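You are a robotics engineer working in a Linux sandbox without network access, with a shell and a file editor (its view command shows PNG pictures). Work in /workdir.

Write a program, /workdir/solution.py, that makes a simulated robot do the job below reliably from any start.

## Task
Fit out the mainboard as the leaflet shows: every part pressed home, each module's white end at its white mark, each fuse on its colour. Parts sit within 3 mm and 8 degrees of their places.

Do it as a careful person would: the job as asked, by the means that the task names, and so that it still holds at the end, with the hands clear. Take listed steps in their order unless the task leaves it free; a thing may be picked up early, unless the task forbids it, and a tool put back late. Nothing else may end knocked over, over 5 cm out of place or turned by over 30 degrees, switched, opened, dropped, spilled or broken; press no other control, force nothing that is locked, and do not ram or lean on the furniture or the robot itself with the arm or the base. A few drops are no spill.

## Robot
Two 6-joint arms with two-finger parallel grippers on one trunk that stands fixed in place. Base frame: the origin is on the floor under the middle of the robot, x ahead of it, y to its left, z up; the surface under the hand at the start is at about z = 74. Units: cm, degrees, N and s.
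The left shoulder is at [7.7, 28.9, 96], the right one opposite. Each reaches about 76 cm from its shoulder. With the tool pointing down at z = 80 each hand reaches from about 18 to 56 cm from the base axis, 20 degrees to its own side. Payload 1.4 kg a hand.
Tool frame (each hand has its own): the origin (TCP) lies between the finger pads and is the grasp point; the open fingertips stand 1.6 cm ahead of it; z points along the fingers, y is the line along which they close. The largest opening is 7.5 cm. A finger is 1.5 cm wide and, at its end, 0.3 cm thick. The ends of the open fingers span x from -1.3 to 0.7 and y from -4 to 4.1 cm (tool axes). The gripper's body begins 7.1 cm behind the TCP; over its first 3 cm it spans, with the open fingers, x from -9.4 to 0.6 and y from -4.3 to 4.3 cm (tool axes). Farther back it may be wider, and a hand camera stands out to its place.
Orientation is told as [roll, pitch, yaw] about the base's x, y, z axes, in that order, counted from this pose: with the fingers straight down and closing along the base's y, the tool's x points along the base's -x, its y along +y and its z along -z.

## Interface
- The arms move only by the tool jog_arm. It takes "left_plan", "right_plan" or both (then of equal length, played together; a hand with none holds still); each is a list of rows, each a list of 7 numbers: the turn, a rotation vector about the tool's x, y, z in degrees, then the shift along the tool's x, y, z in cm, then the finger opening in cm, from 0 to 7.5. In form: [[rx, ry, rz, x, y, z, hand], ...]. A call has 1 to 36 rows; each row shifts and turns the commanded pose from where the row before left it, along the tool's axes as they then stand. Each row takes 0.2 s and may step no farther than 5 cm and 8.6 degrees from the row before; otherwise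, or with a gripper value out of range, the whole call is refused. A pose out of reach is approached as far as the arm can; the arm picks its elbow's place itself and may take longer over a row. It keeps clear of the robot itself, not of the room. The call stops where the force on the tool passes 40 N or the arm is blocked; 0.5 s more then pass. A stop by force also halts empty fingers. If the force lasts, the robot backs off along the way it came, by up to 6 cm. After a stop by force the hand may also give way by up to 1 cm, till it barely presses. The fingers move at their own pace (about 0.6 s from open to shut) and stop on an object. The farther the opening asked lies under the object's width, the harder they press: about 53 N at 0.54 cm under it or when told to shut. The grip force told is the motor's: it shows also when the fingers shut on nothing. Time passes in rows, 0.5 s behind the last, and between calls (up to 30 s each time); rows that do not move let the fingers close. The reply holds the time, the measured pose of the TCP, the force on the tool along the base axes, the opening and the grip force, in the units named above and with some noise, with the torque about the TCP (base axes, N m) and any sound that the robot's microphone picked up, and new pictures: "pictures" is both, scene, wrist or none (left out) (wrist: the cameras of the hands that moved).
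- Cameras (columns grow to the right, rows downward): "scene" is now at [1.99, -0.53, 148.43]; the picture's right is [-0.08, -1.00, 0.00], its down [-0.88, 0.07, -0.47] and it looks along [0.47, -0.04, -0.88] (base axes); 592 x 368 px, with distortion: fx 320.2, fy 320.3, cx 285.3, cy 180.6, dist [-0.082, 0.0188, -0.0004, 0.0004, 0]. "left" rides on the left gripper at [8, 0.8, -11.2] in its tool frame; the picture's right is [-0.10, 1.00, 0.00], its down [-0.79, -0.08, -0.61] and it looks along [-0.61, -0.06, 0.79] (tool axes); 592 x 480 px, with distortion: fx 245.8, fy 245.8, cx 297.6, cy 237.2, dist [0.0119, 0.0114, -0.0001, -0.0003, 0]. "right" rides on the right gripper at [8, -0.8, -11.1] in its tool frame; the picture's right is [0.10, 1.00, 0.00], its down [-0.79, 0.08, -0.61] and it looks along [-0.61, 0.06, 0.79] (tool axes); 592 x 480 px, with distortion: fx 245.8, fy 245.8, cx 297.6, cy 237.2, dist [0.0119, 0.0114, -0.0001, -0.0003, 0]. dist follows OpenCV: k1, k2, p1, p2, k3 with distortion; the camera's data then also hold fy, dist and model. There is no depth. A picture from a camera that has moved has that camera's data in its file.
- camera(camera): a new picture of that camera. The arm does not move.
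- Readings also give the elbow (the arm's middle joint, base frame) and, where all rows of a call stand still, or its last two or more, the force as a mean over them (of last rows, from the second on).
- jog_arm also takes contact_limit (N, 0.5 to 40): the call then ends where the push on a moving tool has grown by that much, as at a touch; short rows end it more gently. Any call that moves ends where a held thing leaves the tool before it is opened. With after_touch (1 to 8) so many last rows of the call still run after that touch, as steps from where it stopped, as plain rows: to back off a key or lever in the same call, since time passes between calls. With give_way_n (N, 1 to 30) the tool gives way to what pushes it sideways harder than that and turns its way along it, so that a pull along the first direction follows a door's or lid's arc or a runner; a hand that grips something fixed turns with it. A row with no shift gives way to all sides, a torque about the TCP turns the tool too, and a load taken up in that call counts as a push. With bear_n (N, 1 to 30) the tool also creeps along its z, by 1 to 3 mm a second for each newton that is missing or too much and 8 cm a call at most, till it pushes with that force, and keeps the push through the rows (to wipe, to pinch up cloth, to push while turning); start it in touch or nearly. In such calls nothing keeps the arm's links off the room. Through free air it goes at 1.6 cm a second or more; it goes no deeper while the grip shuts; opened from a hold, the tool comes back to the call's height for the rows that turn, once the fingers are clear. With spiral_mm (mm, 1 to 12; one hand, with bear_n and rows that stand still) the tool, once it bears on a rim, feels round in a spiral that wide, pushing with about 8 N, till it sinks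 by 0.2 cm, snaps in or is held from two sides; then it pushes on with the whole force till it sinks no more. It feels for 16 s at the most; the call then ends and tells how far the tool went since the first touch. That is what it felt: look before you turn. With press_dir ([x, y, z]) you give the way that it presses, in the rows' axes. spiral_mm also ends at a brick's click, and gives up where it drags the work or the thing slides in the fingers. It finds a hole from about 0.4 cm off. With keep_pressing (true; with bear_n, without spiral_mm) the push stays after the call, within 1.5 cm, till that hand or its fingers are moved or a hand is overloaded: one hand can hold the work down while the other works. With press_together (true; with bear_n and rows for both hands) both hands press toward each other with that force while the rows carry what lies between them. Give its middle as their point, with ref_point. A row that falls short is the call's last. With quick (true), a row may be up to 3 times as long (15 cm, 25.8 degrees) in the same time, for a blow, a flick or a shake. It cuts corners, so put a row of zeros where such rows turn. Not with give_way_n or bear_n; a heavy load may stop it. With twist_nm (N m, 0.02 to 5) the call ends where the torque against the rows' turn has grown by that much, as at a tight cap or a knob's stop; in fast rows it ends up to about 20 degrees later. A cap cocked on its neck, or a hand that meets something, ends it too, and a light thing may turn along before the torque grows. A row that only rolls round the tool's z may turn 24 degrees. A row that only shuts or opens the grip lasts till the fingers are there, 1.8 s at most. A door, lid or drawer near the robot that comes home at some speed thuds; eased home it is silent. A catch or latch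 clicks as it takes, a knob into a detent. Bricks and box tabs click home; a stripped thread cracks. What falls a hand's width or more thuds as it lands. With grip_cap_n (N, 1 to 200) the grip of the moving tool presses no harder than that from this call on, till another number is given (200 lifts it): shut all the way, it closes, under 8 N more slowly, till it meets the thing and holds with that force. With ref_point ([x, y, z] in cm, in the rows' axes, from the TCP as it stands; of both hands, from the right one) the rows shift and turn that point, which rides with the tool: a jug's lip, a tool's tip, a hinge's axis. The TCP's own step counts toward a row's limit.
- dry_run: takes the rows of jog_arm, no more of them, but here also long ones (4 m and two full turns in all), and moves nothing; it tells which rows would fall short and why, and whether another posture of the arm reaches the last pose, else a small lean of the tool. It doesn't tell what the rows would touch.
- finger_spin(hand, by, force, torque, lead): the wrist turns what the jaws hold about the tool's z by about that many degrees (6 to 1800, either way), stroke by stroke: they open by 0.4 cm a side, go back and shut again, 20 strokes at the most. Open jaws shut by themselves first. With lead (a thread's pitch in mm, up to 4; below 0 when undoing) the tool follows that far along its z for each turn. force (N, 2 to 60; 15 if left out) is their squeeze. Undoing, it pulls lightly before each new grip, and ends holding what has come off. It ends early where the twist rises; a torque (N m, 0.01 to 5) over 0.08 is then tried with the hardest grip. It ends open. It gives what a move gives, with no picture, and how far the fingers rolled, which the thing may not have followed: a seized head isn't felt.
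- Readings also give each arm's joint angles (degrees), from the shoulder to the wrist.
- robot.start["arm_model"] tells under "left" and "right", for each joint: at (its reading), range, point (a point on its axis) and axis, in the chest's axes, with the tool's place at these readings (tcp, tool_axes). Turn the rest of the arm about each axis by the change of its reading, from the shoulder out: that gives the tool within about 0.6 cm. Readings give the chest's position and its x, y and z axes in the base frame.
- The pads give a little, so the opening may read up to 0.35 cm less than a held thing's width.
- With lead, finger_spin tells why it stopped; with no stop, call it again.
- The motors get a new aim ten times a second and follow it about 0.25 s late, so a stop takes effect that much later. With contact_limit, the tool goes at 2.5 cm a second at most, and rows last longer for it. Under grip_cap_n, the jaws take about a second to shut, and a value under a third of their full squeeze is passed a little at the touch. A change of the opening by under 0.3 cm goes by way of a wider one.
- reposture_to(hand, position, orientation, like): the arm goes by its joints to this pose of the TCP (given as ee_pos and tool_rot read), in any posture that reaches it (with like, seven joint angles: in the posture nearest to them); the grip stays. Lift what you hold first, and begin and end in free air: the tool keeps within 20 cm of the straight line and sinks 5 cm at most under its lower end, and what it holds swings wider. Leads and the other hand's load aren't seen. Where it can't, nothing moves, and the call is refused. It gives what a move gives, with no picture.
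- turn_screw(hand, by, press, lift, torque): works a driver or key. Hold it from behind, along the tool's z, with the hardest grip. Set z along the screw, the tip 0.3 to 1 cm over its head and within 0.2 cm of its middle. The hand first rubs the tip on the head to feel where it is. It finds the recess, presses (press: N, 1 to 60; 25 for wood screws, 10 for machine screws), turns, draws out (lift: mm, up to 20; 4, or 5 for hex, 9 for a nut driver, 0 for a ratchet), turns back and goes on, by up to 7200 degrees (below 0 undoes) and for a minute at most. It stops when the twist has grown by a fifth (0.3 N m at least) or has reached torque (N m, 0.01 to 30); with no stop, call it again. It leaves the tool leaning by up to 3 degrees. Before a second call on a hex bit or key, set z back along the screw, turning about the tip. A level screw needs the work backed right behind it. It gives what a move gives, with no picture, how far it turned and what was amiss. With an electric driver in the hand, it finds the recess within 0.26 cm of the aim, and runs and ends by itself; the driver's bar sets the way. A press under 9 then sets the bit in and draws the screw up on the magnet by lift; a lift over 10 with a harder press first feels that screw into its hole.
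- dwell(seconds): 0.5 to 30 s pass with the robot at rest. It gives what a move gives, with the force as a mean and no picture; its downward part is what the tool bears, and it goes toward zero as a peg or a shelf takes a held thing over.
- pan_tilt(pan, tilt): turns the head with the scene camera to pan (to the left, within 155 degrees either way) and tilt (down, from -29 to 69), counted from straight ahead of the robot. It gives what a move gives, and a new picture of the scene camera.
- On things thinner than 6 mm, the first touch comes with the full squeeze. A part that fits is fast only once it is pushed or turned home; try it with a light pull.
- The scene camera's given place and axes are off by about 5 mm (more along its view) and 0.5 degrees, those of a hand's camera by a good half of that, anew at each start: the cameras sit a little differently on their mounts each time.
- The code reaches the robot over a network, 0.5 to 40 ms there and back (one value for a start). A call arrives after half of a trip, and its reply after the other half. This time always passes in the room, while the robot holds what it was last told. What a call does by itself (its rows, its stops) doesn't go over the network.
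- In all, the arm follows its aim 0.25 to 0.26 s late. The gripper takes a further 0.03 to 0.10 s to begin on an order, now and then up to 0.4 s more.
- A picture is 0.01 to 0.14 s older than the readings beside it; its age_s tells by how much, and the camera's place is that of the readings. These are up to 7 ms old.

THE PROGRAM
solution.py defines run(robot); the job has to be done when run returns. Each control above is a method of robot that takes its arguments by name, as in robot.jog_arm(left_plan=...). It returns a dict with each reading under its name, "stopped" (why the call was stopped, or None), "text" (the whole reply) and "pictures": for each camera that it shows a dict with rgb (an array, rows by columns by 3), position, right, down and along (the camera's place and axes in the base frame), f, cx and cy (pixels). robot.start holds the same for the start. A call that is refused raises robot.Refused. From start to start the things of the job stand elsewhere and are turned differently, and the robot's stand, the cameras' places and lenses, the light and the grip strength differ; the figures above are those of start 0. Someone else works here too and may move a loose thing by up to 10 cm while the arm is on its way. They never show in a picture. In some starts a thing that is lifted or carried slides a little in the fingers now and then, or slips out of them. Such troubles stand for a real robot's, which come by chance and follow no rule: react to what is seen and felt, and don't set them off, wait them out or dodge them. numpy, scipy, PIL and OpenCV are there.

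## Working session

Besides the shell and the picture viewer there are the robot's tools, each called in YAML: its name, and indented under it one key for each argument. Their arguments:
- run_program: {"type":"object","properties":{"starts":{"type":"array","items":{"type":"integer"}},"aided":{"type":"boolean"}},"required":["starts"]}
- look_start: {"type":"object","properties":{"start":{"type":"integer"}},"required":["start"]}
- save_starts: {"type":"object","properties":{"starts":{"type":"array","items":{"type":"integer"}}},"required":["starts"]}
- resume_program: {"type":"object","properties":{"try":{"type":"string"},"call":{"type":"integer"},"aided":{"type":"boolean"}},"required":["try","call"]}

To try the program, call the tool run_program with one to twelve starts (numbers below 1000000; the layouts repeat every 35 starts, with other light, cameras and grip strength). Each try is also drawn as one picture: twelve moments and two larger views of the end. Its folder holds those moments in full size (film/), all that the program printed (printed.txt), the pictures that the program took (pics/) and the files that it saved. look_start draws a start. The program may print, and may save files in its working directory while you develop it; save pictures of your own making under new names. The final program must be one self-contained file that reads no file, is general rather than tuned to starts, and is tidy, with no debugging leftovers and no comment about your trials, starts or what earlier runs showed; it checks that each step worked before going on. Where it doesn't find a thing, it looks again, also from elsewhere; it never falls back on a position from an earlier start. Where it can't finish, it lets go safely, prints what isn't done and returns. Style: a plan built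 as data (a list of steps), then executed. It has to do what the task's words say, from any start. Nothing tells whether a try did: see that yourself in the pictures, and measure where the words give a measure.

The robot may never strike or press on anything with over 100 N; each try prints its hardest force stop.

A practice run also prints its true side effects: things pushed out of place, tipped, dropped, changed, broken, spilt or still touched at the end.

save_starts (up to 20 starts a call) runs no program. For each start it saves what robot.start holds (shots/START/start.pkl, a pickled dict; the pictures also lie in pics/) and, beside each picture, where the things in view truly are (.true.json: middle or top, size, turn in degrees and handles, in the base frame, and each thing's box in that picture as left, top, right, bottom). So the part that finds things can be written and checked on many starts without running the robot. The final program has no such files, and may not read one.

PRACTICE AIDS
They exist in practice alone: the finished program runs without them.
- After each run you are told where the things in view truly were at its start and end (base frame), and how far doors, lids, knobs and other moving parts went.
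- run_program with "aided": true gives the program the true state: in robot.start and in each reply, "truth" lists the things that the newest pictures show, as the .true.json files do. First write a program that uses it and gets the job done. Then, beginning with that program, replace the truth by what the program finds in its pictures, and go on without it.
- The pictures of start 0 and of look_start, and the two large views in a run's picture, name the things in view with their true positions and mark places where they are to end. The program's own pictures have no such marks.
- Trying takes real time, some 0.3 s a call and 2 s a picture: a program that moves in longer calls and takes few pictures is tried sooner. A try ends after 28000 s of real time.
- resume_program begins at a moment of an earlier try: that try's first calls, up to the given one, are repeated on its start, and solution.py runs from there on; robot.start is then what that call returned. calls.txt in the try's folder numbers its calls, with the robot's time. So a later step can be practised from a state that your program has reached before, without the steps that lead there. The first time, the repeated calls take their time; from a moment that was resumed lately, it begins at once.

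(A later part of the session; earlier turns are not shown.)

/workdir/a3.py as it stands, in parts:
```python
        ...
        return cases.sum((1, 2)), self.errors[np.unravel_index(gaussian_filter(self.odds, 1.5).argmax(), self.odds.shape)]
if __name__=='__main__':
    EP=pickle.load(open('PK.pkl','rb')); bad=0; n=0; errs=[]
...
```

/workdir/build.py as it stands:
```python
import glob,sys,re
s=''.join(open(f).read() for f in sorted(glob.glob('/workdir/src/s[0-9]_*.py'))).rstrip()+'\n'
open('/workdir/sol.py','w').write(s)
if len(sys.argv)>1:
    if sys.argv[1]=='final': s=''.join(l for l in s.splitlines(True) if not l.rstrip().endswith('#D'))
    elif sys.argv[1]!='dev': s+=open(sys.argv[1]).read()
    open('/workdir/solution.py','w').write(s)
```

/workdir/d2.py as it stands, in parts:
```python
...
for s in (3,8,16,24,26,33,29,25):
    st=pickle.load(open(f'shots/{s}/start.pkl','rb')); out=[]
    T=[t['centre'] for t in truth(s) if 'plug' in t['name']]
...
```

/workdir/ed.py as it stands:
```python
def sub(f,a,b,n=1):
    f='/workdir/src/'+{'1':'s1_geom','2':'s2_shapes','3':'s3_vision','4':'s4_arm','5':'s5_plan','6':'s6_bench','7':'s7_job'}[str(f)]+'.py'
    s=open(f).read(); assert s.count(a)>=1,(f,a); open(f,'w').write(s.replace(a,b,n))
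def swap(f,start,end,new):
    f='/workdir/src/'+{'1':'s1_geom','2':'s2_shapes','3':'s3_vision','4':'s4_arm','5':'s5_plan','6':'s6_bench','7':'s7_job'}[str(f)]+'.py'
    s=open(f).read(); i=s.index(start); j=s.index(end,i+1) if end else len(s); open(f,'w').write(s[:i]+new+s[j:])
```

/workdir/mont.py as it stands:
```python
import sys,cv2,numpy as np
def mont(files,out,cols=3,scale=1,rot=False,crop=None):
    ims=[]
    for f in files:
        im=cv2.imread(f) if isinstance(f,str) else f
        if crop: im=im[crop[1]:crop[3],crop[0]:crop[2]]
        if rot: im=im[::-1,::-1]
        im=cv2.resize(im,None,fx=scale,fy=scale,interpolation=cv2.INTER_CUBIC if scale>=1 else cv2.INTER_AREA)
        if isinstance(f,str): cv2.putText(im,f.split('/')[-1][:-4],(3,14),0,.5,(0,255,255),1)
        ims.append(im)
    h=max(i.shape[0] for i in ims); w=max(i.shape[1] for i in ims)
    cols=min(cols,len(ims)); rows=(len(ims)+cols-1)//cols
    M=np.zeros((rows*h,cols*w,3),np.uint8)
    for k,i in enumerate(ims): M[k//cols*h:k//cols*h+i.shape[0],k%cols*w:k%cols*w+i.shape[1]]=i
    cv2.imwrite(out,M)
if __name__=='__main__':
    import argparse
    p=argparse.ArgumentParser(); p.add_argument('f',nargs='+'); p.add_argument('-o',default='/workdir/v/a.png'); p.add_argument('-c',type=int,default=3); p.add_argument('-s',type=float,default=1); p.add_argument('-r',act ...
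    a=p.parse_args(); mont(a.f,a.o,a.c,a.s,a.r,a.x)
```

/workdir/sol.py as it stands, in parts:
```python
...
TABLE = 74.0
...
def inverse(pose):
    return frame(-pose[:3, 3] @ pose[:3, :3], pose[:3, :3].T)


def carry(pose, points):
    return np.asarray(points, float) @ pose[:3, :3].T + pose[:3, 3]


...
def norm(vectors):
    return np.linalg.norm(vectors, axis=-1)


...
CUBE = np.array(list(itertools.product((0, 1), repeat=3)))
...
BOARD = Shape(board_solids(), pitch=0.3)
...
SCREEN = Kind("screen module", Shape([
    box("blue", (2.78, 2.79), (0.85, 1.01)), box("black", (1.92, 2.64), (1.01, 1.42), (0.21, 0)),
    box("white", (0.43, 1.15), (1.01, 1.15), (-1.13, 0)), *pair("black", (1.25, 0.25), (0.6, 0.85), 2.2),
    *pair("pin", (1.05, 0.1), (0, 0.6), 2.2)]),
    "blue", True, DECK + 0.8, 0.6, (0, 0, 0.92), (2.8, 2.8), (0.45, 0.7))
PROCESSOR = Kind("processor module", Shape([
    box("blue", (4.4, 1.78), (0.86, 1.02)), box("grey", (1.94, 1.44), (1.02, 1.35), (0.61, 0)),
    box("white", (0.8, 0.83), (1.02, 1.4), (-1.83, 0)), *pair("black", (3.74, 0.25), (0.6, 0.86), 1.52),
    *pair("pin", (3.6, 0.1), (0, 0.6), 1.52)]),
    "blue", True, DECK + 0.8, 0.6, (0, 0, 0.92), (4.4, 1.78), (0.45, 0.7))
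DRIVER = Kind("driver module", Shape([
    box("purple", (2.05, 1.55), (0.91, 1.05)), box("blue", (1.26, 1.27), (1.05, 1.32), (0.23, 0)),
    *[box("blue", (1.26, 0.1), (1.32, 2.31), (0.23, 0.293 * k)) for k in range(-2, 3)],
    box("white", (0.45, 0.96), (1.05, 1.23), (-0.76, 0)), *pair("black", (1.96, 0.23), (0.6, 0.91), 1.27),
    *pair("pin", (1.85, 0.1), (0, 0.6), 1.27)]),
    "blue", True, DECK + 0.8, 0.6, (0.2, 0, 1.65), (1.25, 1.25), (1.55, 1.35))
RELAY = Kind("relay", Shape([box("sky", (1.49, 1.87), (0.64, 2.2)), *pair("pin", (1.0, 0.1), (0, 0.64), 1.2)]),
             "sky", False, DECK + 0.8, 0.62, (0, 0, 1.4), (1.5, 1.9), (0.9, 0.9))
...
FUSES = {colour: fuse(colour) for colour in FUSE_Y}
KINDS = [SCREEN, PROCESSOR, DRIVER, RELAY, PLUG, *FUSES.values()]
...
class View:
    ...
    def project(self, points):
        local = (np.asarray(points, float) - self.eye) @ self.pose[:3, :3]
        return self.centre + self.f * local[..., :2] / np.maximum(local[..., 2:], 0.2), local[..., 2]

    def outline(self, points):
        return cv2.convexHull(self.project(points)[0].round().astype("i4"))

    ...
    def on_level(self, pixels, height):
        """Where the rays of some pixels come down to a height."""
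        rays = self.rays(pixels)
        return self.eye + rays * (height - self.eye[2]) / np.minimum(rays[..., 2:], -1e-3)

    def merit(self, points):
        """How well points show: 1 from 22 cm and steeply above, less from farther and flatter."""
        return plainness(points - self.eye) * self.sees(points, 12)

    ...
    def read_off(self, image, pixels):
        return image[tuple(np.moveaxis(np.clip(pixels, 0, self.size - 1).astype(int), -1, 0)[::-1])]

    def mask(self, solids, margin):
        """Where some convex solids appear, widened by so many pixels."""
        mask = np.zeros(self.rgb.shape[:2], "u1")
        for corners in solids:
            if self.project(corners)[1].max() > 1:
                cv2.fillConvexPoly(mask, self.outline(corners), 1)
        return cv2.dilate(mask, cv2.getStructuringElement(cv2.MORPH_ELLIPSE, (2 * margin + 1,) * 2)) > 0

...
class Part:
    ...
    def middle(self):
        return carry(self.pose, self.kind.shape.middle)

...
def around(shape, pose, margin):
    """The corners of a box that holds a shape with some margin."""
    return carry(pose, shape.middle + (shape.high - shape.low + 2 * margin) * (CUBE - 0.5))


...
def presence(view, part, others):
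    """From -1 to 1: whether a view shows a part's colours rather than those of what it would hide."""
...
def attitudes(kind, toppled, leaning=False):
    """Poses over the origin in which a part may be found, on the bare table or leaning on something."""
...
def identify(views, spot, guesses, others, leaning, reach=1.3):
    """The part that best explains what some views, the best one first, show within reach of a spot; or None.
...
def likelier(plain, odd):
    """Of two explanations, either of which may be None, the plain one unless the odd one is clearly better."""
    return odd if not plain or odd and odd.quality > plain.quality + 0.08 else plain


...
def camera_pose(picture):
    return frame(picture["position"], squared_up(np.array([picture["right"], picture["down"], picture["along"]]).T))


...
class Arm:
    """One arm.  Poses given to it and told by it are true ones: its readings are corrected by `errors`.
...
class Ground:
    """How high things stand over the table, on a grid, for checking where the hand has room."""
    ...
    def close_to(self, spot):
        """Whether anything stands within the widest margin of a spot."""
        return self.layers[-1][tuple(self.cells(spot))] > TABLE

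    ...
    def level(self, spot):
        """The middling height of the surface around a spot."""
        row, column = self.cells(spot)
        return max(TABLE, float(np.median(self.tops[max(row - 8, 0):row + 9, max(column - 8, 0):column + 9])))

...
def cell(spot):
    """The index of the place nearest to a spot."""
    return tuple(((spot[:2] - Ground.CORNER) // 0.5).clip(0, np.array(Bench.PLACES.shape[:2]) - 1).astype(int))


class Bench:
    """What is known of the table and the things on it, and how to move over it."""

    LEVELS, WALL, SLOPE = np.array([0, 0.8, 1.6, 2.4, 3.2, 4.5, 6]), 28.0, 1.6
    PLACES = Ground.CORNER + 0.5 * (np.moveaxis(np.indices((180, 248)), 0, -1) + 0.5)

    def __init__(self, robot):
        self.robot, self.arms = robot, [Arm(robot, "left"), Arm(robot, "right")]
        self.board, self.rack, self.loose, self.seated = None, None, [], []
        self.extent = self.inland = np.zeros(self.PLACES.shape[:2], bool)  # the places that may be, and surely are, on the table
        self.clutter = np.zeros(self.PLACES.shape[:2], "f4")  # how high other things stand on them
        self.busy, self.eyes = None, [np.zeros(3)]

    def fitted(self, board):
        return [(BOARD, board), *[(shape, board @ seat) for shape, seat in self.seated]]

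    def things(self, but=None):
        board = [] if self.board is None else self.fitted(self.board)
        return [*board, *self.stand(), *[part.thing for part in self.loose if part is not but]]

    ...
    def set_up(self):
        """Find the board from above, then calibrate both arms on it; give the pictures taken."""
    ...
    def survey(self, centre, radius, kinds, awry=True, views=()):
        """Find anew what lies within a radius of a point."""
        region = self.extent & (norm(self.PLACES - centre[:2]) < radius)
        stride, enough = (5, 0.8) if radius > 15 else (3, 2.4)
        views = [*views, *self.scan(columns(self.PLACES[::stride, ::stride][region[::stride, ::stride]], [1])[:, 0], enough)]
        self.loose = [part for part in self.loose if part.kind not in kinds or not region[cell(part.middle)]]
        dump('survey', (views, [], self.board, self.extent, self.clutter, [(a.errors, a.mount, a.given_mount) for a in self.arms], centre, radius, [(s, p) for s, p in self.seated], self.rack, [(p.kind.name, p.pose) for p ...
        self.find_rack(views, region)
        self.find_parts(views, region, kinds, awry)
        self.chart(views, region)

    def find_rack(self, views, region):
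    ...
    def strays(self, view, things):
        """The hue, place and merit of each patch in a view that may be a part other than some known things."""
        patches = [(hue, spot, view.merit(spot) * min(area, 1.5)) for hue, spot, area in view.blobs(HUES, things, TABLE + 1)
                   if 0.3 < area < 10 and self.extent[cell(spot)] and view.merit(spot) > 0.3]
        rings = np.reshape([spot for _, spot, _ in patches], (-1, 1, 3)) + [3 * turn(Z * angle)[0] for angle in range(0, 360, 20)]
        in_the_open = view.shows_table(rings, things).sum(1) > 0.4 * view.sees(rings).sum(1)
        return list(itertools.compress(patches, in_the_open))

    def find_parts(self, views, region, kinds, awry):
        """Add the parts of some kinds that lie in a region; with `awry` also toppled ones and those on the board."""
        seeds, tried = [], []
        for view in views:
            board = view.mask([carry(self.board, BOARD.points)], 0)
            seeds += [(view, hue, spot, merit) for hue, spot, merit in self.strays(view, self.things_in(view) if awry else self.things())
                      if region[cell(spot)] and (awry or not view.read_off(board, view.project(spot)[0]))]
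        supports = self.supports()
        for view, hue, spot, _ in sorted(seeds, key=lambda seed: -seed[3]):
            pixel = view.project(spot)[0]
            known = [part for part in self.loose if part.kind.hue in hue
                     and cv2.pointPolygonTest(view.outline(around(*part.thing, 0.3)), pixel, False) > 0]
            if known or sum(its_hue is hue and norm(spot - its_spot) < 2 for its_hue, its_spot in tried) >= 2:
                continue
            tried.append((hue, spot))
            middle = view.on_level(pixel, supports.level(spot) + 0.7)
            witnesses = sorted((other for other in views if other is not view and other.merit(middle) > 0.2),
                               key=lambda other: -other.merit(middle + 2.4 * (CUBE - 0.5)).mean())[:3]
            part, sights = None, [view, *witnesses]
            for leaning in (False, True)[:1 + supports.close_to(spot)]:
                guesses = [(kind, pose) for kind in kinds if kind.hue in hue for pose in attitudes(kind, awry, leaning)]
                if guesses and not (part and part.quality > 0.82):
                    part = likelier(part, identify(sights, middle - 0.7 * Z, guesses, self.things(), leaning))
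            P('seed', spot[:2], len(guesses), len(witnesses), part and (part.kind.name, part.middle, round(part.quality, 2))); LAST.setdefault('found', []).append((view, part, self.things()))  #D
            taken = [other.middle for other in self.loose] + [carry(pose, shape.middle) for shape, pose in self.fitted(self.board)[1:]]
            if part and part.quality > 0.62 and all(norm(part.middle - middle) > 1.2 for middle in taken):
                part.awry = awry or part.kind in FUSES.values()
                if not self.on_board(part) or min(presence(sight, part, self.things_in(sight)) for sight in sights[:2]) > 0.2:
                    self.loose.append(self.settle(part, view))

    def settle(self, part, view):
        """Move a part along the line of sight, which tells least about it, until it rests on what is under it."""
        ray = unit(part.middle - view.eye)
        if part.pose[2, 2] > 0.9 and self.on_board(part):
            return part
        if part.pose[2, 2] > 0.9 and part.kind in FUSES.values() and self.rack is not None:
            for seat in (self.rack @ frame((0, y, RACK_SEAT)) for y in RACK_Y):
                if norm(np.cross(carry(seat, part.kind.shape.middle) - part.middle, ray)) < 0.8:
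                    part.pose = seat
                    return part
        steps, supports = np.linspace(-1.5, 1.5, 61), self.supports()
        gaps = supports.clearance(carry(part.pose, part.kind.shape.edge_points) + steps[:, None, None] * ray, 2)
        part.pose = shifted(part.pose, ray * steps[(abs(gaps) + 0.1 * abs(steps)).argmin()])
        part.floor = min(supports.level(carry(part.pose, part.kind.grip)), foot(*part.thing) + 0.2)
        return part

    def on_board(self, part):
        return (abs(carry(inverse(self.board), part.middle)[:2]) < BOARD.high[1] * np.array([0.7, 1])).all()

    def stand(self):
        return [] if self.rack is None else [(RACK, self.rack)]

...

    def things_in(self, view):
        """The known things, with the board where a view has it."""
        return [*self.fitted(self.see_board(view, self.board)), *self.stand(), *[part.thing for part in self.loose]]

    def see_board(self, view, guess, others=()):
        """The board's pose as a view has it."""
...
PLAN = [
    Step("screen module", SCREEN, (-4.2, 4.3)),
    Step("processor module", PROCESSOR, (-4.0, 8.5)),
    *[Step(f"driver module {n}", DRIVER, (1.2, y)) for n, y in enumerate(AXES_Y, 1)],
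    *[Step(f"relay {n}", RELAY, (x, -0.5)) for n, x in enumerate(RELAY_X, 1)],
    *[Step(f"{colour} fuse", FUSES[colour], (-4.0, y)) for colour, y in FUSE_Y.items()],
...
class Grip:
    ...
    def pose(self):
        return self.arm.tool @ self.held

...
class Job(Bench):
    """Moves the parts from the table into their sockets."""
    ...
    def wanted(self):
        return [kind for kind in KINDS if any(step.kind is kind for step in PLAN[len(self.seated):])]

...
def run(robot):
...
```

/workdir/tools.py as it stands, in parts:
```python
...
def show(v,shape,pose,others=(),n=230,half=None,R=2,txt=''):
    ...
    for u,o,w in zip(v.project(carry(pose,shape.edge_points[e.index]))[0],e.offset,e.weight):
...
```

View /workdir/runs/046_start175/film.png

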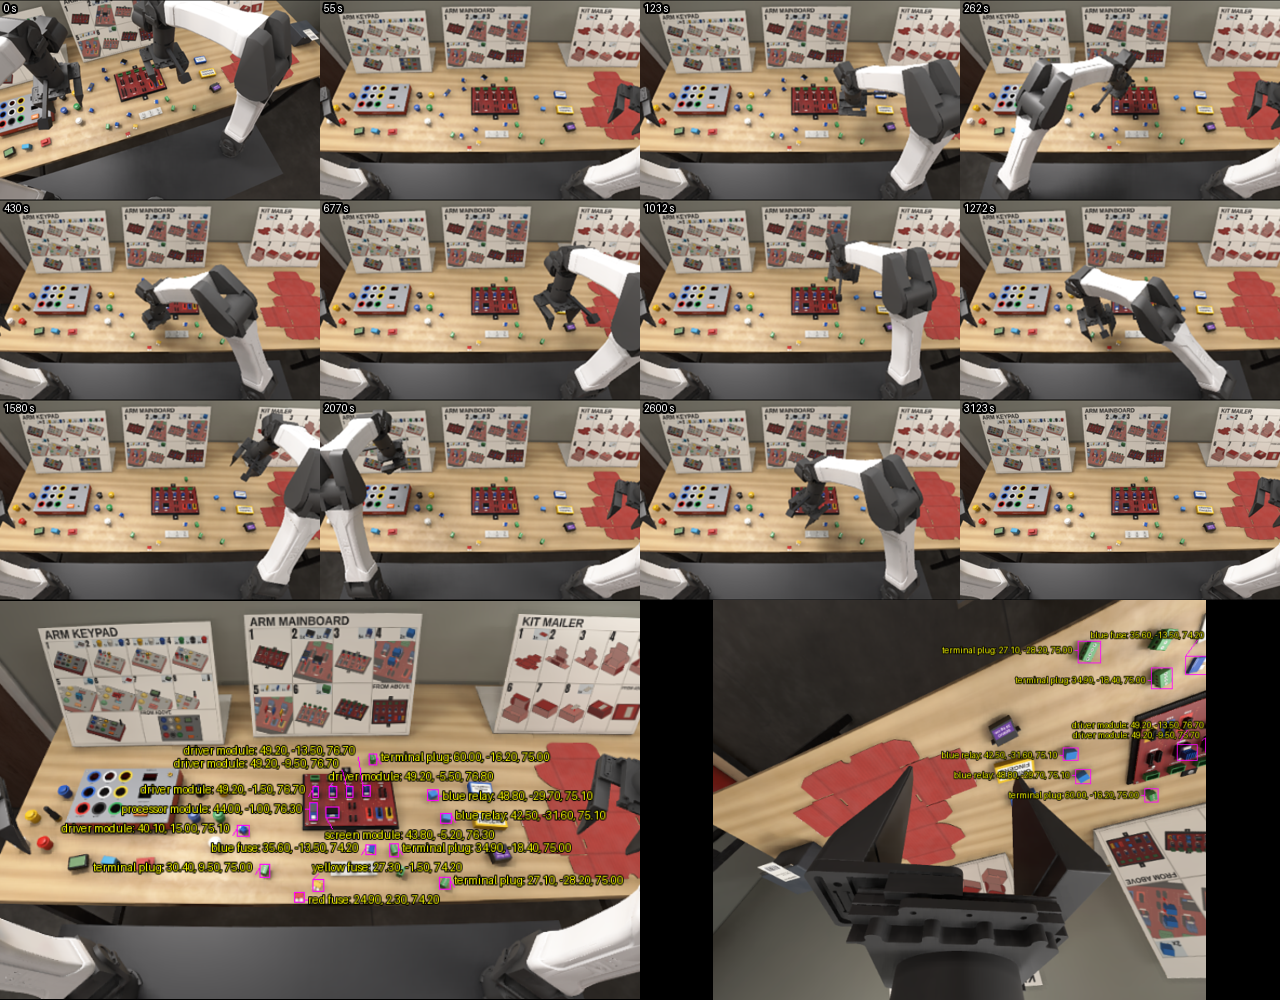

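View /workdir/runs/046_start179/film.png

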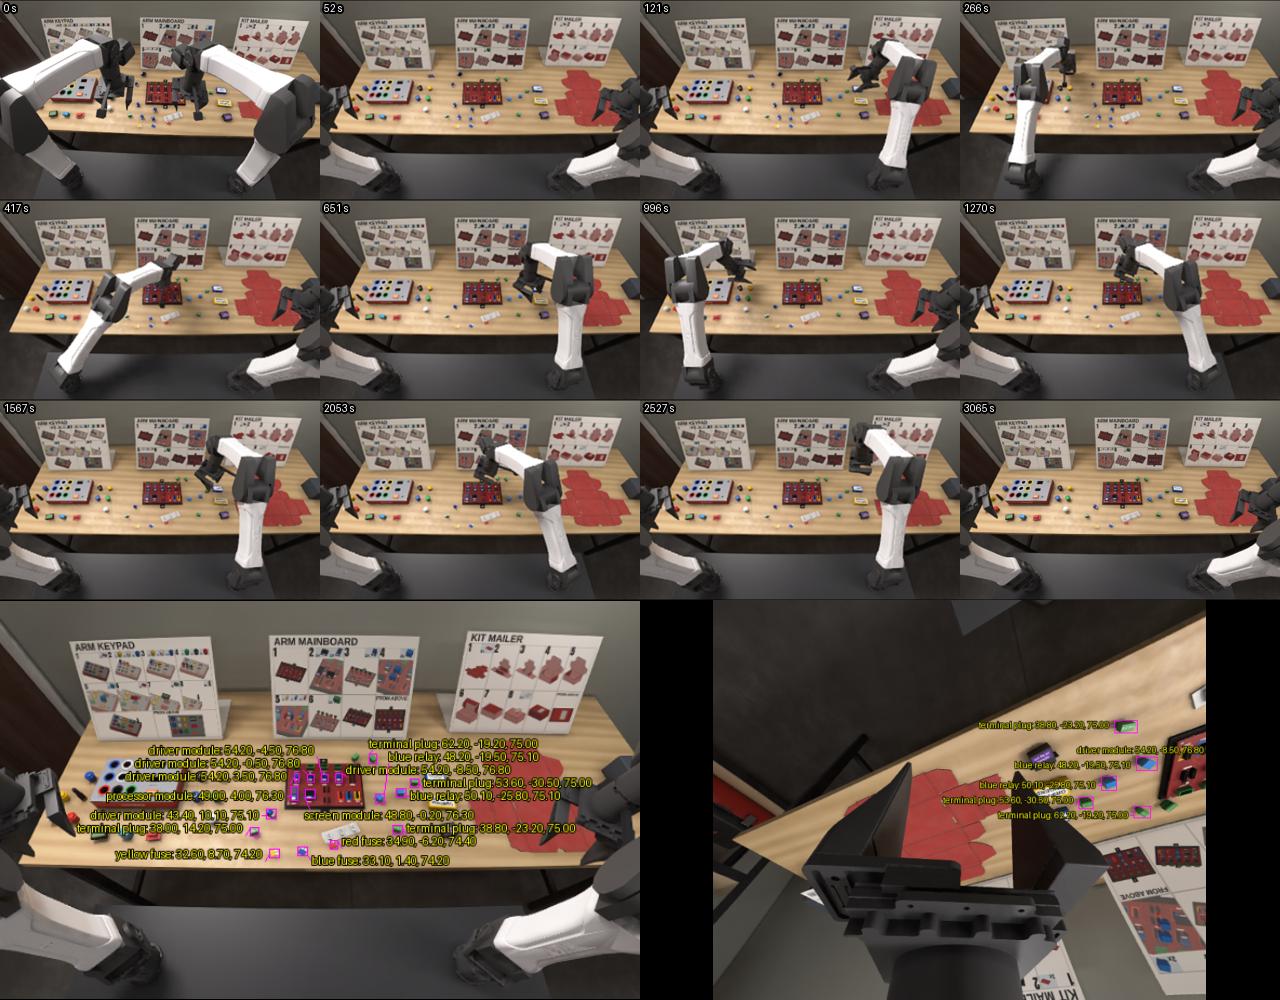

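save_starts:
  starts: [175,179]

```text
shots/175: start.pkl, pics/000_scene.true.json, pics/000_right.true.json, pics/000_left.true.json
shots/179: start.pkl, pics/000_scene.true.json, pics/000_right.true.json, pics/000_left.true.json
```

```bash
cd /workdir; for s in 175 179; do ls runs/046_start$s/pics | grep png | head -40 | tr '\n' ' '; echo; head -70 runs/046_start$s/calls.txt | awk '{printf "%s:%s ", $1,substr($4,1,3)}'; echo; done; cat runs/046_start175/pics/$(ls runs/046_start175/pics | grep json | sed -n 6p) | tr -d ' \n' | cut -c1-600
```

```text
000_left.png 000_right.png 000_scene.png 004_scene.png 007_left.png 009_left.png 012_left.png 015_left.png 017_left.png 020_left.png 023_left.png 027_right.png 030_right.png 033_right.png 036_right.png 039_right.png 042_right.png 045_right.png 048_right.png 050_right.png 053_right.png 055_right.png 058_right.png 060_right.png 063_right.png 067_left.png 071_right.png 073_right.png 076_right.png 079_right.png 081_right.png 084_right.png 086_right.png 091_right.png 093_right.png 097_left.png 099_left.png 1001_right.png 1003_right.png 1005_right.png 
1:jog 2:jog 3:pan 4:jog 5:cam 6:jog 7:cam 8:jog 9:cam 10:jog 11:cam 12:jog 13:cam 14:jog 15:cam 16:jog 17:cam 18:jog 19:jog 20:cam 21:jog 22:cam 23:jog 24:cam 25:jog 26:cam 27:jog 28:cam 29:jog 30:cam 31:jog 32:cam 33:jog 34:cam 35:jog 36:cam 37:jog 38:cam 39:jog 40:cam 41:jog 42:cam 43:jog 44:cam 45:jog 46:cam 47:jog 48:jog 49:cam 50:jog 51:jog 52:cam 53:jog 54:cam 55:jog 56:cam 57:jog 58:jog 59:cam 60:jog 61:cam 62:jog 63:cam 64:jog 65:cam 66:jog 67:jog 68:jog 69:jog 70:cam 
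000_left.png 000_right.png 000_scene.png 004_scene.png 007_left.png 009_left.png 012_left.png 015_left.png 017_left.png 020_left.png 023_left.png 027_right.png 030_right.png 033_right.png 036_right.png 039_right.png 042_right.png 045_right.png 048_right.png 050_right.png 052_right.png 055_right.png 057_right.png 060_right.png 064_left.png 066_left.png 069_left.png 072_left.png 074_left.png 078_left.png 081_left.png 084_left.png 092_right.png 094_right.png 096_right.png 1001_right.png 1003_right.png 1005_right.png 1007_right.png 1009_right.png 
1:jog 2:jog 3:pan 4:jog 5:cam 6:jog 7:cam 8:jog 9:cam 10:jog 11:cam 12:jog 13:cam 14:jog 15:cam 16:jog 17:cam 18:jog 19:jog 20:cam 21:jog 22:cam 23:jog 24:cam 25:jog 26:cam 27:jog 28:cam 29:jog 30:cam 31:jog 32:cam 33:jog 34:cam 35:jog 36:cam 37:jog 38:cam 39:jog 40:cam 41:jog 42:cam 43:jog 44:cam 45:jog 46:jog 47:cam 48:jog 49:cam 50:jog 51:cam 52:jog 53:cam 54:jog 55:cam 56:jog 57:jog 58:jog 59:cam 60:jog 61:jog 62:cam 63:jog 64:cam 65:jog 66:jog 67:jog 68:jog 69:jog 70:jog 
{"position":[32.41,8.54,98.04],"right":[-0.7011,0.6596,-0.2707],"down":[0.5906,0.75,0.2978],"along":[0.3995,0.049,-0.9155],"f":245.8,"cx":297.6,"cy":237.2,"fy":245.8,"dist":[0.0119,0.0114,-0.0001,-0.0003,0],"model":"radial","age_s":0.114}
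```

```bash
cd /workdir; cat > rp.py <<'E'
"""replay of set_up + first survey from the pictures of a final-build run"""
from tools import *
import glob,sys,sol
def pics(run):
    L=[]
    for f in sorted(glob.glob(f'runs/{run}/pics/*.png'),key=lambda f:int(f.split('/')[-1].split('_')[0])):
        n,c=f.split('/')[-1][:-4].split('_')
        if int(n): L.append((int(n),c,f))
    return L
def load(f):
    d=json.load(open(f[:-4]+'.json')); d['rgb']=cv2.imread(f)[:,:,::-1].copy(); return d
def replay(run):
    s=int(run.split('start')[1]); L=pics(run); it=iter(L)
    class R:
        start=pickle.load(open(f'shots/{s}/start.pkl','rb'))
        def pan_tilt(self,**k): return {'pictures':{'scene':load(next(it)[2])}}
    job=Job(R()); job.park=lambda a:None; job.glide=lambda a,p:None
    def picture(arm):
        p=load(next(it)[2]); arm.read=camera_pose(p)@inverse(arm.given_mount); return p
    Arm.picture=picture
    views=job.set_up(); return job,views,list(it)
def view(job,item):
    arm=job.arms[item[1]=='right']; p=load(item[2]); arm.gap=7.5; return arm.view(p,camera_pose(p)@inverse(arm.given_mount))
if __name__=='__main__':
    job,views,L=replay(sys.argv[1]); print(job.board[:3,3])
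    job.scan=lambda *a:[view(job,i) for i in L[:int(sys.argv[2])]]
    job.survey(job.board[:3,3],36,KINDS,False,views)
    for p in sorted(job.loose,key=lambda p:p.kind.name): print(p.kind.name,p.middle,round(p.quality,2),p.pose[2,:3])
E
python3 rp.py 046_start175 8 & python3 rp.py 046_start179 8 > /tmp/o179; wait; cat /tmp/o179
```

```text
[ 47.16 -10.59  73.88]
blue fuse [ 34.54 -14.24  74.22] 0.97 [0.   1.   0.06]
driver module [29.61  5.26 75.22] 0.82 [-0.02 -0.04  1.  ]
driver module [32.29 -0.8  75.15] 0.86 [-0.    0.02  1.  ]
driver module [53.64  3.77 75.16] 0.77 [-0.02 -0.01  1.  ]
driver module [58.98  4.23 75.14] 0.82 [-0. -0.  1.]
processor module [52.22 12.7  74.72] 0.9 [-0.02 -0.01  1.  ]
red fuse [24.36  2.13 74.26] 0.87 [-0.01  1.    0.05]
relay [ 40.84 -32.84  75.1 ] 0.97 [ 0.01 -0.01  1.  ]
relay [ 47.25 -30.92  75.12] 0.99 [0. 0. 1.]
relay [39.81 14.32 75.11] 0.64 [-0.01  0.01  1.  ]
screen module [60.69 -6.38 74.72] 0.85 [-0.01 -0.    1.  ]
terminal plug [ 33.7  -19.23  75.01] 0.9 [-0. -0.  1.]
terminal plug [30.03  9.03 75.03] 0.7 [0.02 0.01 1.  ]
terminal plug [ 58.83 -17.77  75.01] 0.88 [ 0. -0.  1.]
terminal plug [ 25.65 -29.03  75.02] 0.89 [0.03 0.01 1.  ]
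terminal plug [ 28.54 -20.02  74.99] 0.83 [0.02 0.01 1.  ]
yellow fuse [26.59 -1.77 74.25] 0.87 [-0.    1.    0.05]
[52.85 -4.12 73.79]
blue fuse [32.89  1.81 74.26] 0.88 [-0.01  1.    0.07]
driver module [41.28  1.56 75.15] 0.72 [-0.02  0.    1.  ]
driver module [37.06  8.44 75.15] 0.82 [-0.01  0.02  1.  ]
driver module [44.14 11.07 75.17] 0.82 [-0.01  0.03  1.  ]
driver module [36.4   2.33 75.18] 0.83 [-0.01  0.01  1.  ]
driver module [57.72 13.17 75.17] 0.86 [-0.01 -0.01  1.  ]
processor module [65.04 27.26 74.73] 0.91 [0.   0.03 1.  ]
red fuse [34.71 -5.98 74.39] 0.88 [-0.    1.    0.02]
relay [ 49.99 -25.94  75.12] 0.97 [-0.01 -0.    1.  ]
relay [ 48.03 -19.47  75.08] 0.96 [ 0.01 -0.01  1.  ]
screen module [66.01  9.88 74.73] 0.83 [-0.02 -0.01  1.  ]
terminal plug [ 62.34 -14.18  74.99] 0.85 [ 0.01 -0.    1.  ]
terminal plug [37.82 14.81 75.03] 0.85 [0.   0.01 1.  ]
terminal plug [ 53.38 -30.46  75.  ] 0.81 [ 0.01 -0.02  1.  ]
terminal plug [ 38.63 -23.15  75.  ] 0.78 [ 0.   -0.01  1.  ]
terminal plug [ 61.85 -19.21  75.01] 0.88 [ 0.   -0.01  1.  ]
yellow fuse [32.44  9.13 74.26] 0.79 [-0.01  1.    0.06]
```

```bash
cd /workdir; cat > e2.py <<'E'
from rp import *
job,views,L=replay('046_start175')
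V=views+[view(job,i) for i in L[:8]]
job.scan=lambda *a:V[len(views):]
job.survey(job.board[:3,3],36,KINDS,False,views)
spot=np.array([39.8,14.3,75.1]); ims=[]
for v,p,others in LAST['found']:
    if p and norm(p.middle-spot)<2: print(p.kind.name,p.quality,[i for i,w in enumerate(V) if w is v]); v0=v
for i,v in enumerate(V):
    if v.merit(spot)>.2:
        r=[identify([v],spot*[1,1,0]+Z*TABLE,[(k,p) for p in attitudes(k,False)],[],False) for k in (DRIVER,RELAY)]
        print(i,round(float(v.merit(spot)),2),[p and round(p.quality,2) for p in r])
        ims+=[show(v,*p.thing,txt=f'{i} {p.kind.name} {p.quality:.2f}') for p in r if p]
mont(ims,'v/a.png',6)
W=sorted((o for o in V if o is not v0 and o.merit(spot)>.2),key=lambda o:-o.merit(spot+2.4*(CUBE-.5)).mean())[:3]
for ks in ([DRIVER],[RELAY],[DRIVER,RELAY]):
    p=identify([v0,*W],spot*[1,1,0]+Z*TABLE,[(k,p) for k in ks for p in attitudes(k,False)],[],False); print([k.name for k in ks],p.kind.name,p.quality,LAST['options'])
E
python3 e2.py &
python3 - <<'E'
from rp import *
for n,c,f in pics('046_start179'):
    if 255<n<400:
        d=json.load(open(f[:-4]+'.json')); p=np.array(d['position']); a=np.array(d['along']); print(n,c[0],p.round(0).astype(int).tolist(),(p+a*(74-p[2])/a[2])[:2].round(0).astype(int).tolist(),end='; ')
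E
wait
```

```text
257 l [28, 0, 94] [44, 4]; 259 l [29, 0, 90] [40, 2]; 262 l [29, 0, 88] [39, 2]; 265 l [29, 0, 91] [40, 3]; 267 l [44, 10, 92] [35, -2]; 275 r [35, -5, 91] [45, 19]; 277 r [30, 8, 95] [47, 2]; 279 r [32, -1, 96] [47, 12]; 281 r [28, 16, 93] [52, 5]; 283 r [42, 9, 99] [47, 1]; 286 r [40, -12, 93] [50, 12]; 288 r [33, -9, 98] [44, -9]; 290 r [35, -41, 105] [42, -29]; 292 r [31, -14, 103] [51, -1]; 295 r [50, -42, 98] [50, -31]; 297 r [48, -14, 96] [66, -20]; 299 r [53, -41, 104] [61, -29]; 302 l [40, 23, 103] [51, 0]; 304 l [44, 35, 104] [45, 20]; 306 l [50, 35, 97] [50, 23]; 309 l [48, 12, 98] [52, 20]; 311 l [52, 25, 100] [68, -11]; 313 l [17, -10, 103] [42, -16]; 316 l [33, 16, 99] [44, 15]; 318 l [38, -6, 105] [54, -4]; 320 l [42, 4, 106] [47, 14]; 322 l [42, 18, 103] [68, 12]; 324 l [45, 26, 105] [58, 36]; 326 l [52, 44, 103] [65, 20]; 328 l [50, 17, 103] [67, 35]; 332 r [41, -34, 98] [47, -25]; 334 r [41, -41, 104] [48, -29]; 336 r [47, -42, 105] [55, -29]; 338 r [52, -31, 103] [63, -9]; 339 r [52, -30, 103] [63, -9]; 341 r [52, -19, 94] [63, 6]; 343 r [44, -10, 90] [85, -7]; 344 r [44, -10, 90] [85, -7]; 346 r [52, -19, 94] [64, 7]; 349 r [42, -12, 98] [46, -20]; 351 r [44, -3, 96] [57, -17]; 353 r [48, -22, 94] [70, -6]; 355 r [52, -26, 93] [62, -2]; 357 r [50, -3, 96] [63, -17]; 360 r [28, -32, 98] [37, -27]; 362 r [33, -16, 98] [43, -16]; 364 r [42, -29, 96] [59, -31]; 366 r [45, -34, 104] [58, -44]; 368 r [46, -38, 101] [83, -34]; 370 r [52, -45, 103] [63, -24]; 373 l [40, 20, 99] [48, 25]; 375 l [42, -2, 105] [47, 8]; 377 l [42, 12, 106] [48, 22]; 379 l [49, 44, 96] [53, 25]; 382 l [46, 23, 102] [56, 1]; 384 l [48, 27, 96] [68, 33]; 386 l [22, 18, 105] [33, 11]; 388 l [34, 9, 103] [44, -14]; 390 l [40, 14, 99] [49, 18]; 392 l [38, 1, 104] [54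, 3]; 395 l [43, 44, 103] [47, 19]; 397 l [50, 24, 97] [63, 38]; 399 l [50, 9, 103] [67, 27]; relay 0.6376323798089983 [1]
1 0.83 [0.54, 0.65]
2 0.61 [0.69, 0.5]
4 0.53 [0.61, 0.51]
5 0.54 [0.69, 0.7]
15 0.81 [0.53, 0.62]
21 0.73 [0.82, None]
['driver module'] driver module 0.664353123576976 [(np.float64(0.54), [2.0, -0.0, -36.0]), (np.float64(0.66), [1.0, -0.0, -124.0]), (np.float64(0.41), [1.0, -1.0, 174.0]), (np.float64(0.66), [1.0, -0.0, -124.0]), (np.float64(0.49), [-2.0, -2.0, 149.0])]
['relay'] relay 0.6403932186753107 [(np.float64(0.59), [-1.0, -1.0, 56.0]), (np.float64(0.54), [-0.0, -1.0, 70.0]), (np.float64(0.63), [0.0, -0.0, 142.0]), (np.float64(0.64), [-0.0, 1.0, 148.0])]
['driver module', 'relay'] relay 0.623982381496821 [(np.float64(0.62), [0.0, -0.0, 55.0]), (np.float64(0.54), [-0.0, -1.0, 71.0]), (np.float64(0.62), [-0.0, -0.0, 142.0]), (np.float64(0.62), [1.0, -0.0, 56.0])]
```

View /workdir/v/a.png

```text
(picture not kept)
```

```bash
cd /workdir; cat > e3.py <<'E'
from rp import *
job,views,L=replay('046_start179')
job.scan=lambda *a:[view(job,i) for i in L[:8]]
job.survey(job.board[:3,3],36,KINDS,False,views)
job.seated=[(s.kind.shape,s.seat) for s in PLAN[:6]]
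job.loose=[p for p in job.loose if p.kind not in (SCREEN,PROCESSOR,DRIVER)]
V=[view(job,i) for i in L if 275<=i[0]<=286]
job.scan=lambda *a:V
for W in (V[1:],V[1:5],V):
    job.scan=lambda *a:W
    job.survey(np.array([37,8.4,75]),12,job.wanted())
    print([(p.kind.name,p.middle.round(1).tolist(),round(p.quality,2)) for p in job.loose if norm(p.middle-[43,10.5,75])<3])
mont([pic(v) for v in V],'v/a.png',3,.8)
E
python3 e3.py
```

```text
[('relay', [43.4, 10.5, 74.9], np.float64(0.69))]
[('relay', [43.4, 10.5, 74.9], np.float64(0.69))]
[('relay', [43.4, 10.5, 74.9], np.float64(0.69))]
```

View /workdir/v/a.png

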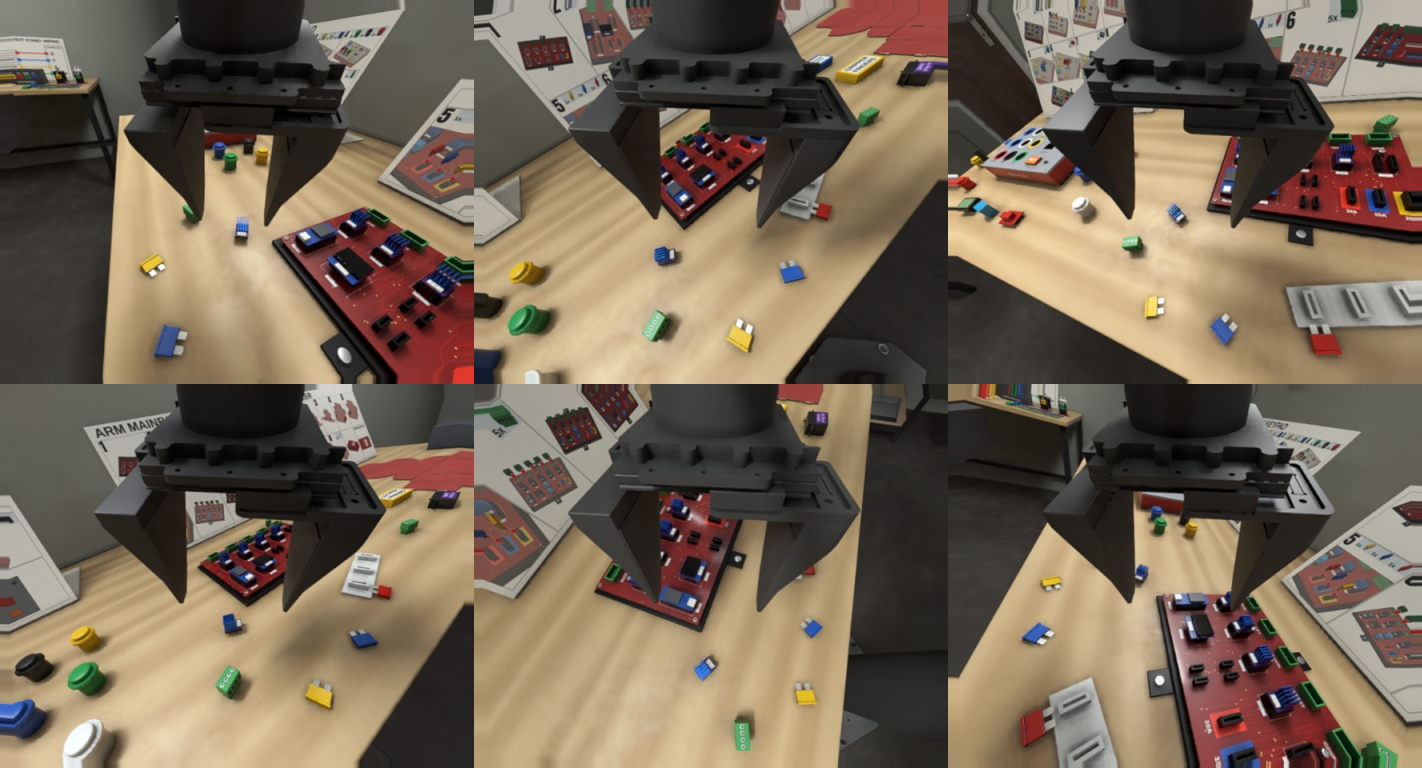

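```bash
cd /workdir; python3 - <<'E'
from ed import *
sub(6,'''        """Find anew what lies within a radius of a point."""''','''        """Find anew the parts of some kinds within a radius of a point; a doubtful other part may turn out to be one."""''')
sub(6,'''        self.loose = [part for part in self.loose if part.kind not in kinds or not region[cell(part.middle)]]
''','''        within_region = [part for part in self.loose if region[cell(part.middle)]]
        doubtful = [part for part in within_region if part.kind not in kinds and part.quality < self.SURE]
        self.loose = [part for part in self.loose if part not in doubtful and (part.kind not in kinds or part not in within_region)]
''')
sub(6,'''        self.find_parts(views, region, kinds, awry)
''','''        self.find_parts(views, region, kinds, awry)
        self.loose += [part for part in doubtful if not self.rivals(part)]
''')
sub(6,'''    PLACES = Ground.CORNER''','''    LIKELY, SURE = 0.62, 0.82  # the qualities of fit from which a part is believed in, and no longer doubted
    PLACES = Ground.CORNER''')
swap(6,'''    def find_parts(''','''    def settle(''','''    def rivals(self, part):
        """The known parts that claim the same place as a given one."""
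        return [other for other in self.loose if norm(other.middle - part.middle) < other.kind.shape.radius]

    def find_parts(self, views, region, kinds, awry):
        """Add the parts of some kinds that lie in a region; with `awry` also toppled ones and those on the board.

        Glare can make one kind look like another, so a doubtful part is tried again from other views.
        """
        seeds, tried = [], []
        for view in views:
            board = view.mask([carry(self.board, BOARD.points)], 0)
            seeds += [(view, hue, spot, merit) for hue, spot, merit in self.strays(view, self.things_in(view) if awry else self.things())
                      if region[cell(spot)] and (awry or not view.read_off(board, view.project(spot)[0]))]
        supports, seated = self.supports(), [carry(pose, shape.middle) for shape, pose in self.fitted(self.board)[1:]]
        for view, hue, spot, _ in sorted(seeds, key=lambda seed: -seed[3]):
            pixel = view.project(spot)[0]
            known = next((part for part in self.loose if part.kind.hue in hue
                          and cv2.pointPolygonTest(view.outline(around(*part.thing, 0.3)), pixel, False) > 0), None)
            tries = sum(its_hue is hue and norm(spot - its_spot) < 2 for its_hue, its_spot in tried)
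            if tries >= 3 or known and (known.quality > self.SURE or known.kind not in kinds):
                continue
            tried.append((hue, spot))
            middle = view.on_level(pixel, supports.level(spot) + 0.7)
            witnesses = sorted((other for other in views if other is not view and other.merit(middle) > 0.2),
                               key=lambda other: -other.merit(middle + 2.4 * (CUBE - 0.5)).mean())[:3]
            part, sights = None, [view, *witnesses]
            for leaning in (False, True)[:1 + supports.close_to(spot)]:
                guesses = [(kind, pose) for kind in kinds if kind.hue in hue for pose in attitudes(kind, awry, leaning)]
                if guesses and not (part and part.quality > self.SURE):
                    part = likelier(part, identify(sights, middle - 0.7 * Z, guesses, self.things(known), leaning))
            P('seed', spot[:2], len(guesses), len(witnesses), part and (part.kind.name, part.middle, round(part.quality, 2))); LAST.setdefault('found', []).append((view, part, self.things()))  #D
            if not part or part.quality < self.LIKELY or any(norm(part.middle - middle) < 1.2 for middle in seated):
                continue
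            rivals, part.awry = self.rivals(part), awry or part.kind in FUSES.values()
            if any(rival.quality + 0.02 > part.quality for rival in rivals):
                continue
            if not self.on_board(part) or min(presence(sight, part, self.things_in(sight, known)) for sight in sights[:2]) > 0.2:
                self.loose = [*(other for other in self.loose if other not in rivals), self.settle(part, view)]

''')
sub(6,'''    def things_in(self, view):
        """The known things, with the board where a view has it."""
        return [*self.fitted(self.see_board(view, self.board)), *self.stand(), *[part.thing for part in self.loose]]''','''    def things_in(self, view, but=None):
        """The known things, with the board where a view has it."""
        return [*self.fitted(self.see_board(view, self.board)), *self.stand(), *[part.thing for part in self.loose if part is not but]]''')
E
python3 build.py
cat > e4.py <<'E'
import sys,os
os.environ['OMP_NUM_THREADS']=os.environ['OPENBLAS_NUM_THREADS']='1'
from rp import *
from collections import Counter
need=Counter(s.kind.name for s in PLAN)
for run in sys.argv[1:]:
    job,views,L=replay(run); t=time.time()
    job.scan=lambda *a:[view(job,i) for i in L[:7]]
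    job.survey(job.board[:3,3],36,KINDS,False,views)
    c=Counter(p.kind.name for p in job.loose)
    print(run,'lack',dict(need-c),'extra',dict(c-need),'%.0fs'%(time.time()-t),[(p.kind.name,p.middle[:2].round().tolist(),float(round(p.quality,2))) for p in job.loose if p.quality<.76],flush=True)
E
python3 e4.py 046_start175 & python3 e3.py; wait
```

```text
046_start175 lack {'driver module': 1} extra {'relay': 1} 29s [('terminal plug', [30.0, 9.0], 0.71), ('relay', [40.0, 14.0], 0.64)]
[('driver module', [43.1, 10.6, 75.2], np.float64(0.75))]
[('driver module', [43.1, 10.6, 75.2], np.float64(0.75))]
[('driver module', [43.1, 10.6, 75.2], np.float64(0.75))]
```

save_starts:
  starts: [176,177,178,180,181,182,183,184,185,186,142,147,156,157,161,162,169,172,173]

```text
shots/176: start.pkl, pics/000_scene.true.json, pics/000_right.true.json, pics/000_left.true.json
shots/177: start.pkl, pics/000_scene.true.json, pics/000_right.true.json, pics/000_left.true.json
shots/178: start.pkl, pics/000_scene.true.json, pics/000_right.true.json, pics/000_left.true.json
shots/180: start.pkl, pics/000_scene.true.json, pics/000_right.true.json, pics/000_left.true.json
shots/181: start.pkl, pics/000_scene.true.json, pics/000_right.true.json, pics/000_left.true.json
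shots/182: start.pkl, pics/000_scene.true.json, pics/000_right.true.json, pics/000_left.true.json
shots/183: start.pkl, pics/000_scene.true.json, pics/000_right.true.json, pics/000_left.true.json
shots/184: start.pkl, pics/000_scene.true.json, pics/000_right.true.json, pics/000_left.true.json
shots/185: start.pkl, pics/000_scene.true.json, pics/000_right.true.json, pics/000_left.true.json
shots/186: start.pkl, pics/000_scene.true.json, pics/000_right.true.json, pics/000_left.true.json
shots/142: start.pkl, pics/000_scene.true.json, pics/000_right.true.json, pics/000_left.true.json
shots/147: start.pkl, pics/000_scene.true.json, pics/000_right.true.json, pics/000_left.true.json
shots/156: start.pkl, pics/000_scene.true.json, pics/000_right.true.json, pics/000_left.true.json
shots/157: start.pkl, pics/000_scene.true.json, pics/000_right.true.json, pics/000_left.true.json
shots/161: start.pkl, pics/000_scene.true.json, pics/000_right.true.json, pics/000_left.true.json
shots/162: start.pkl, pics/000_scene.true.json, pics/000_right.true.json, pics/000_left.true.json
shots/169: start.pkl, pics/000_scene.true.json, pics/000_right.true.json, pics/000_left.true.json
shots/172: start.pkl, pics/000_scene.true.json, pics/000_right.true.json, pics/000_left.true.json
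shots/173: start.pkl, pics/000_scene.true.json, pics/000_right.true.json, pics/000_left.true.json
```

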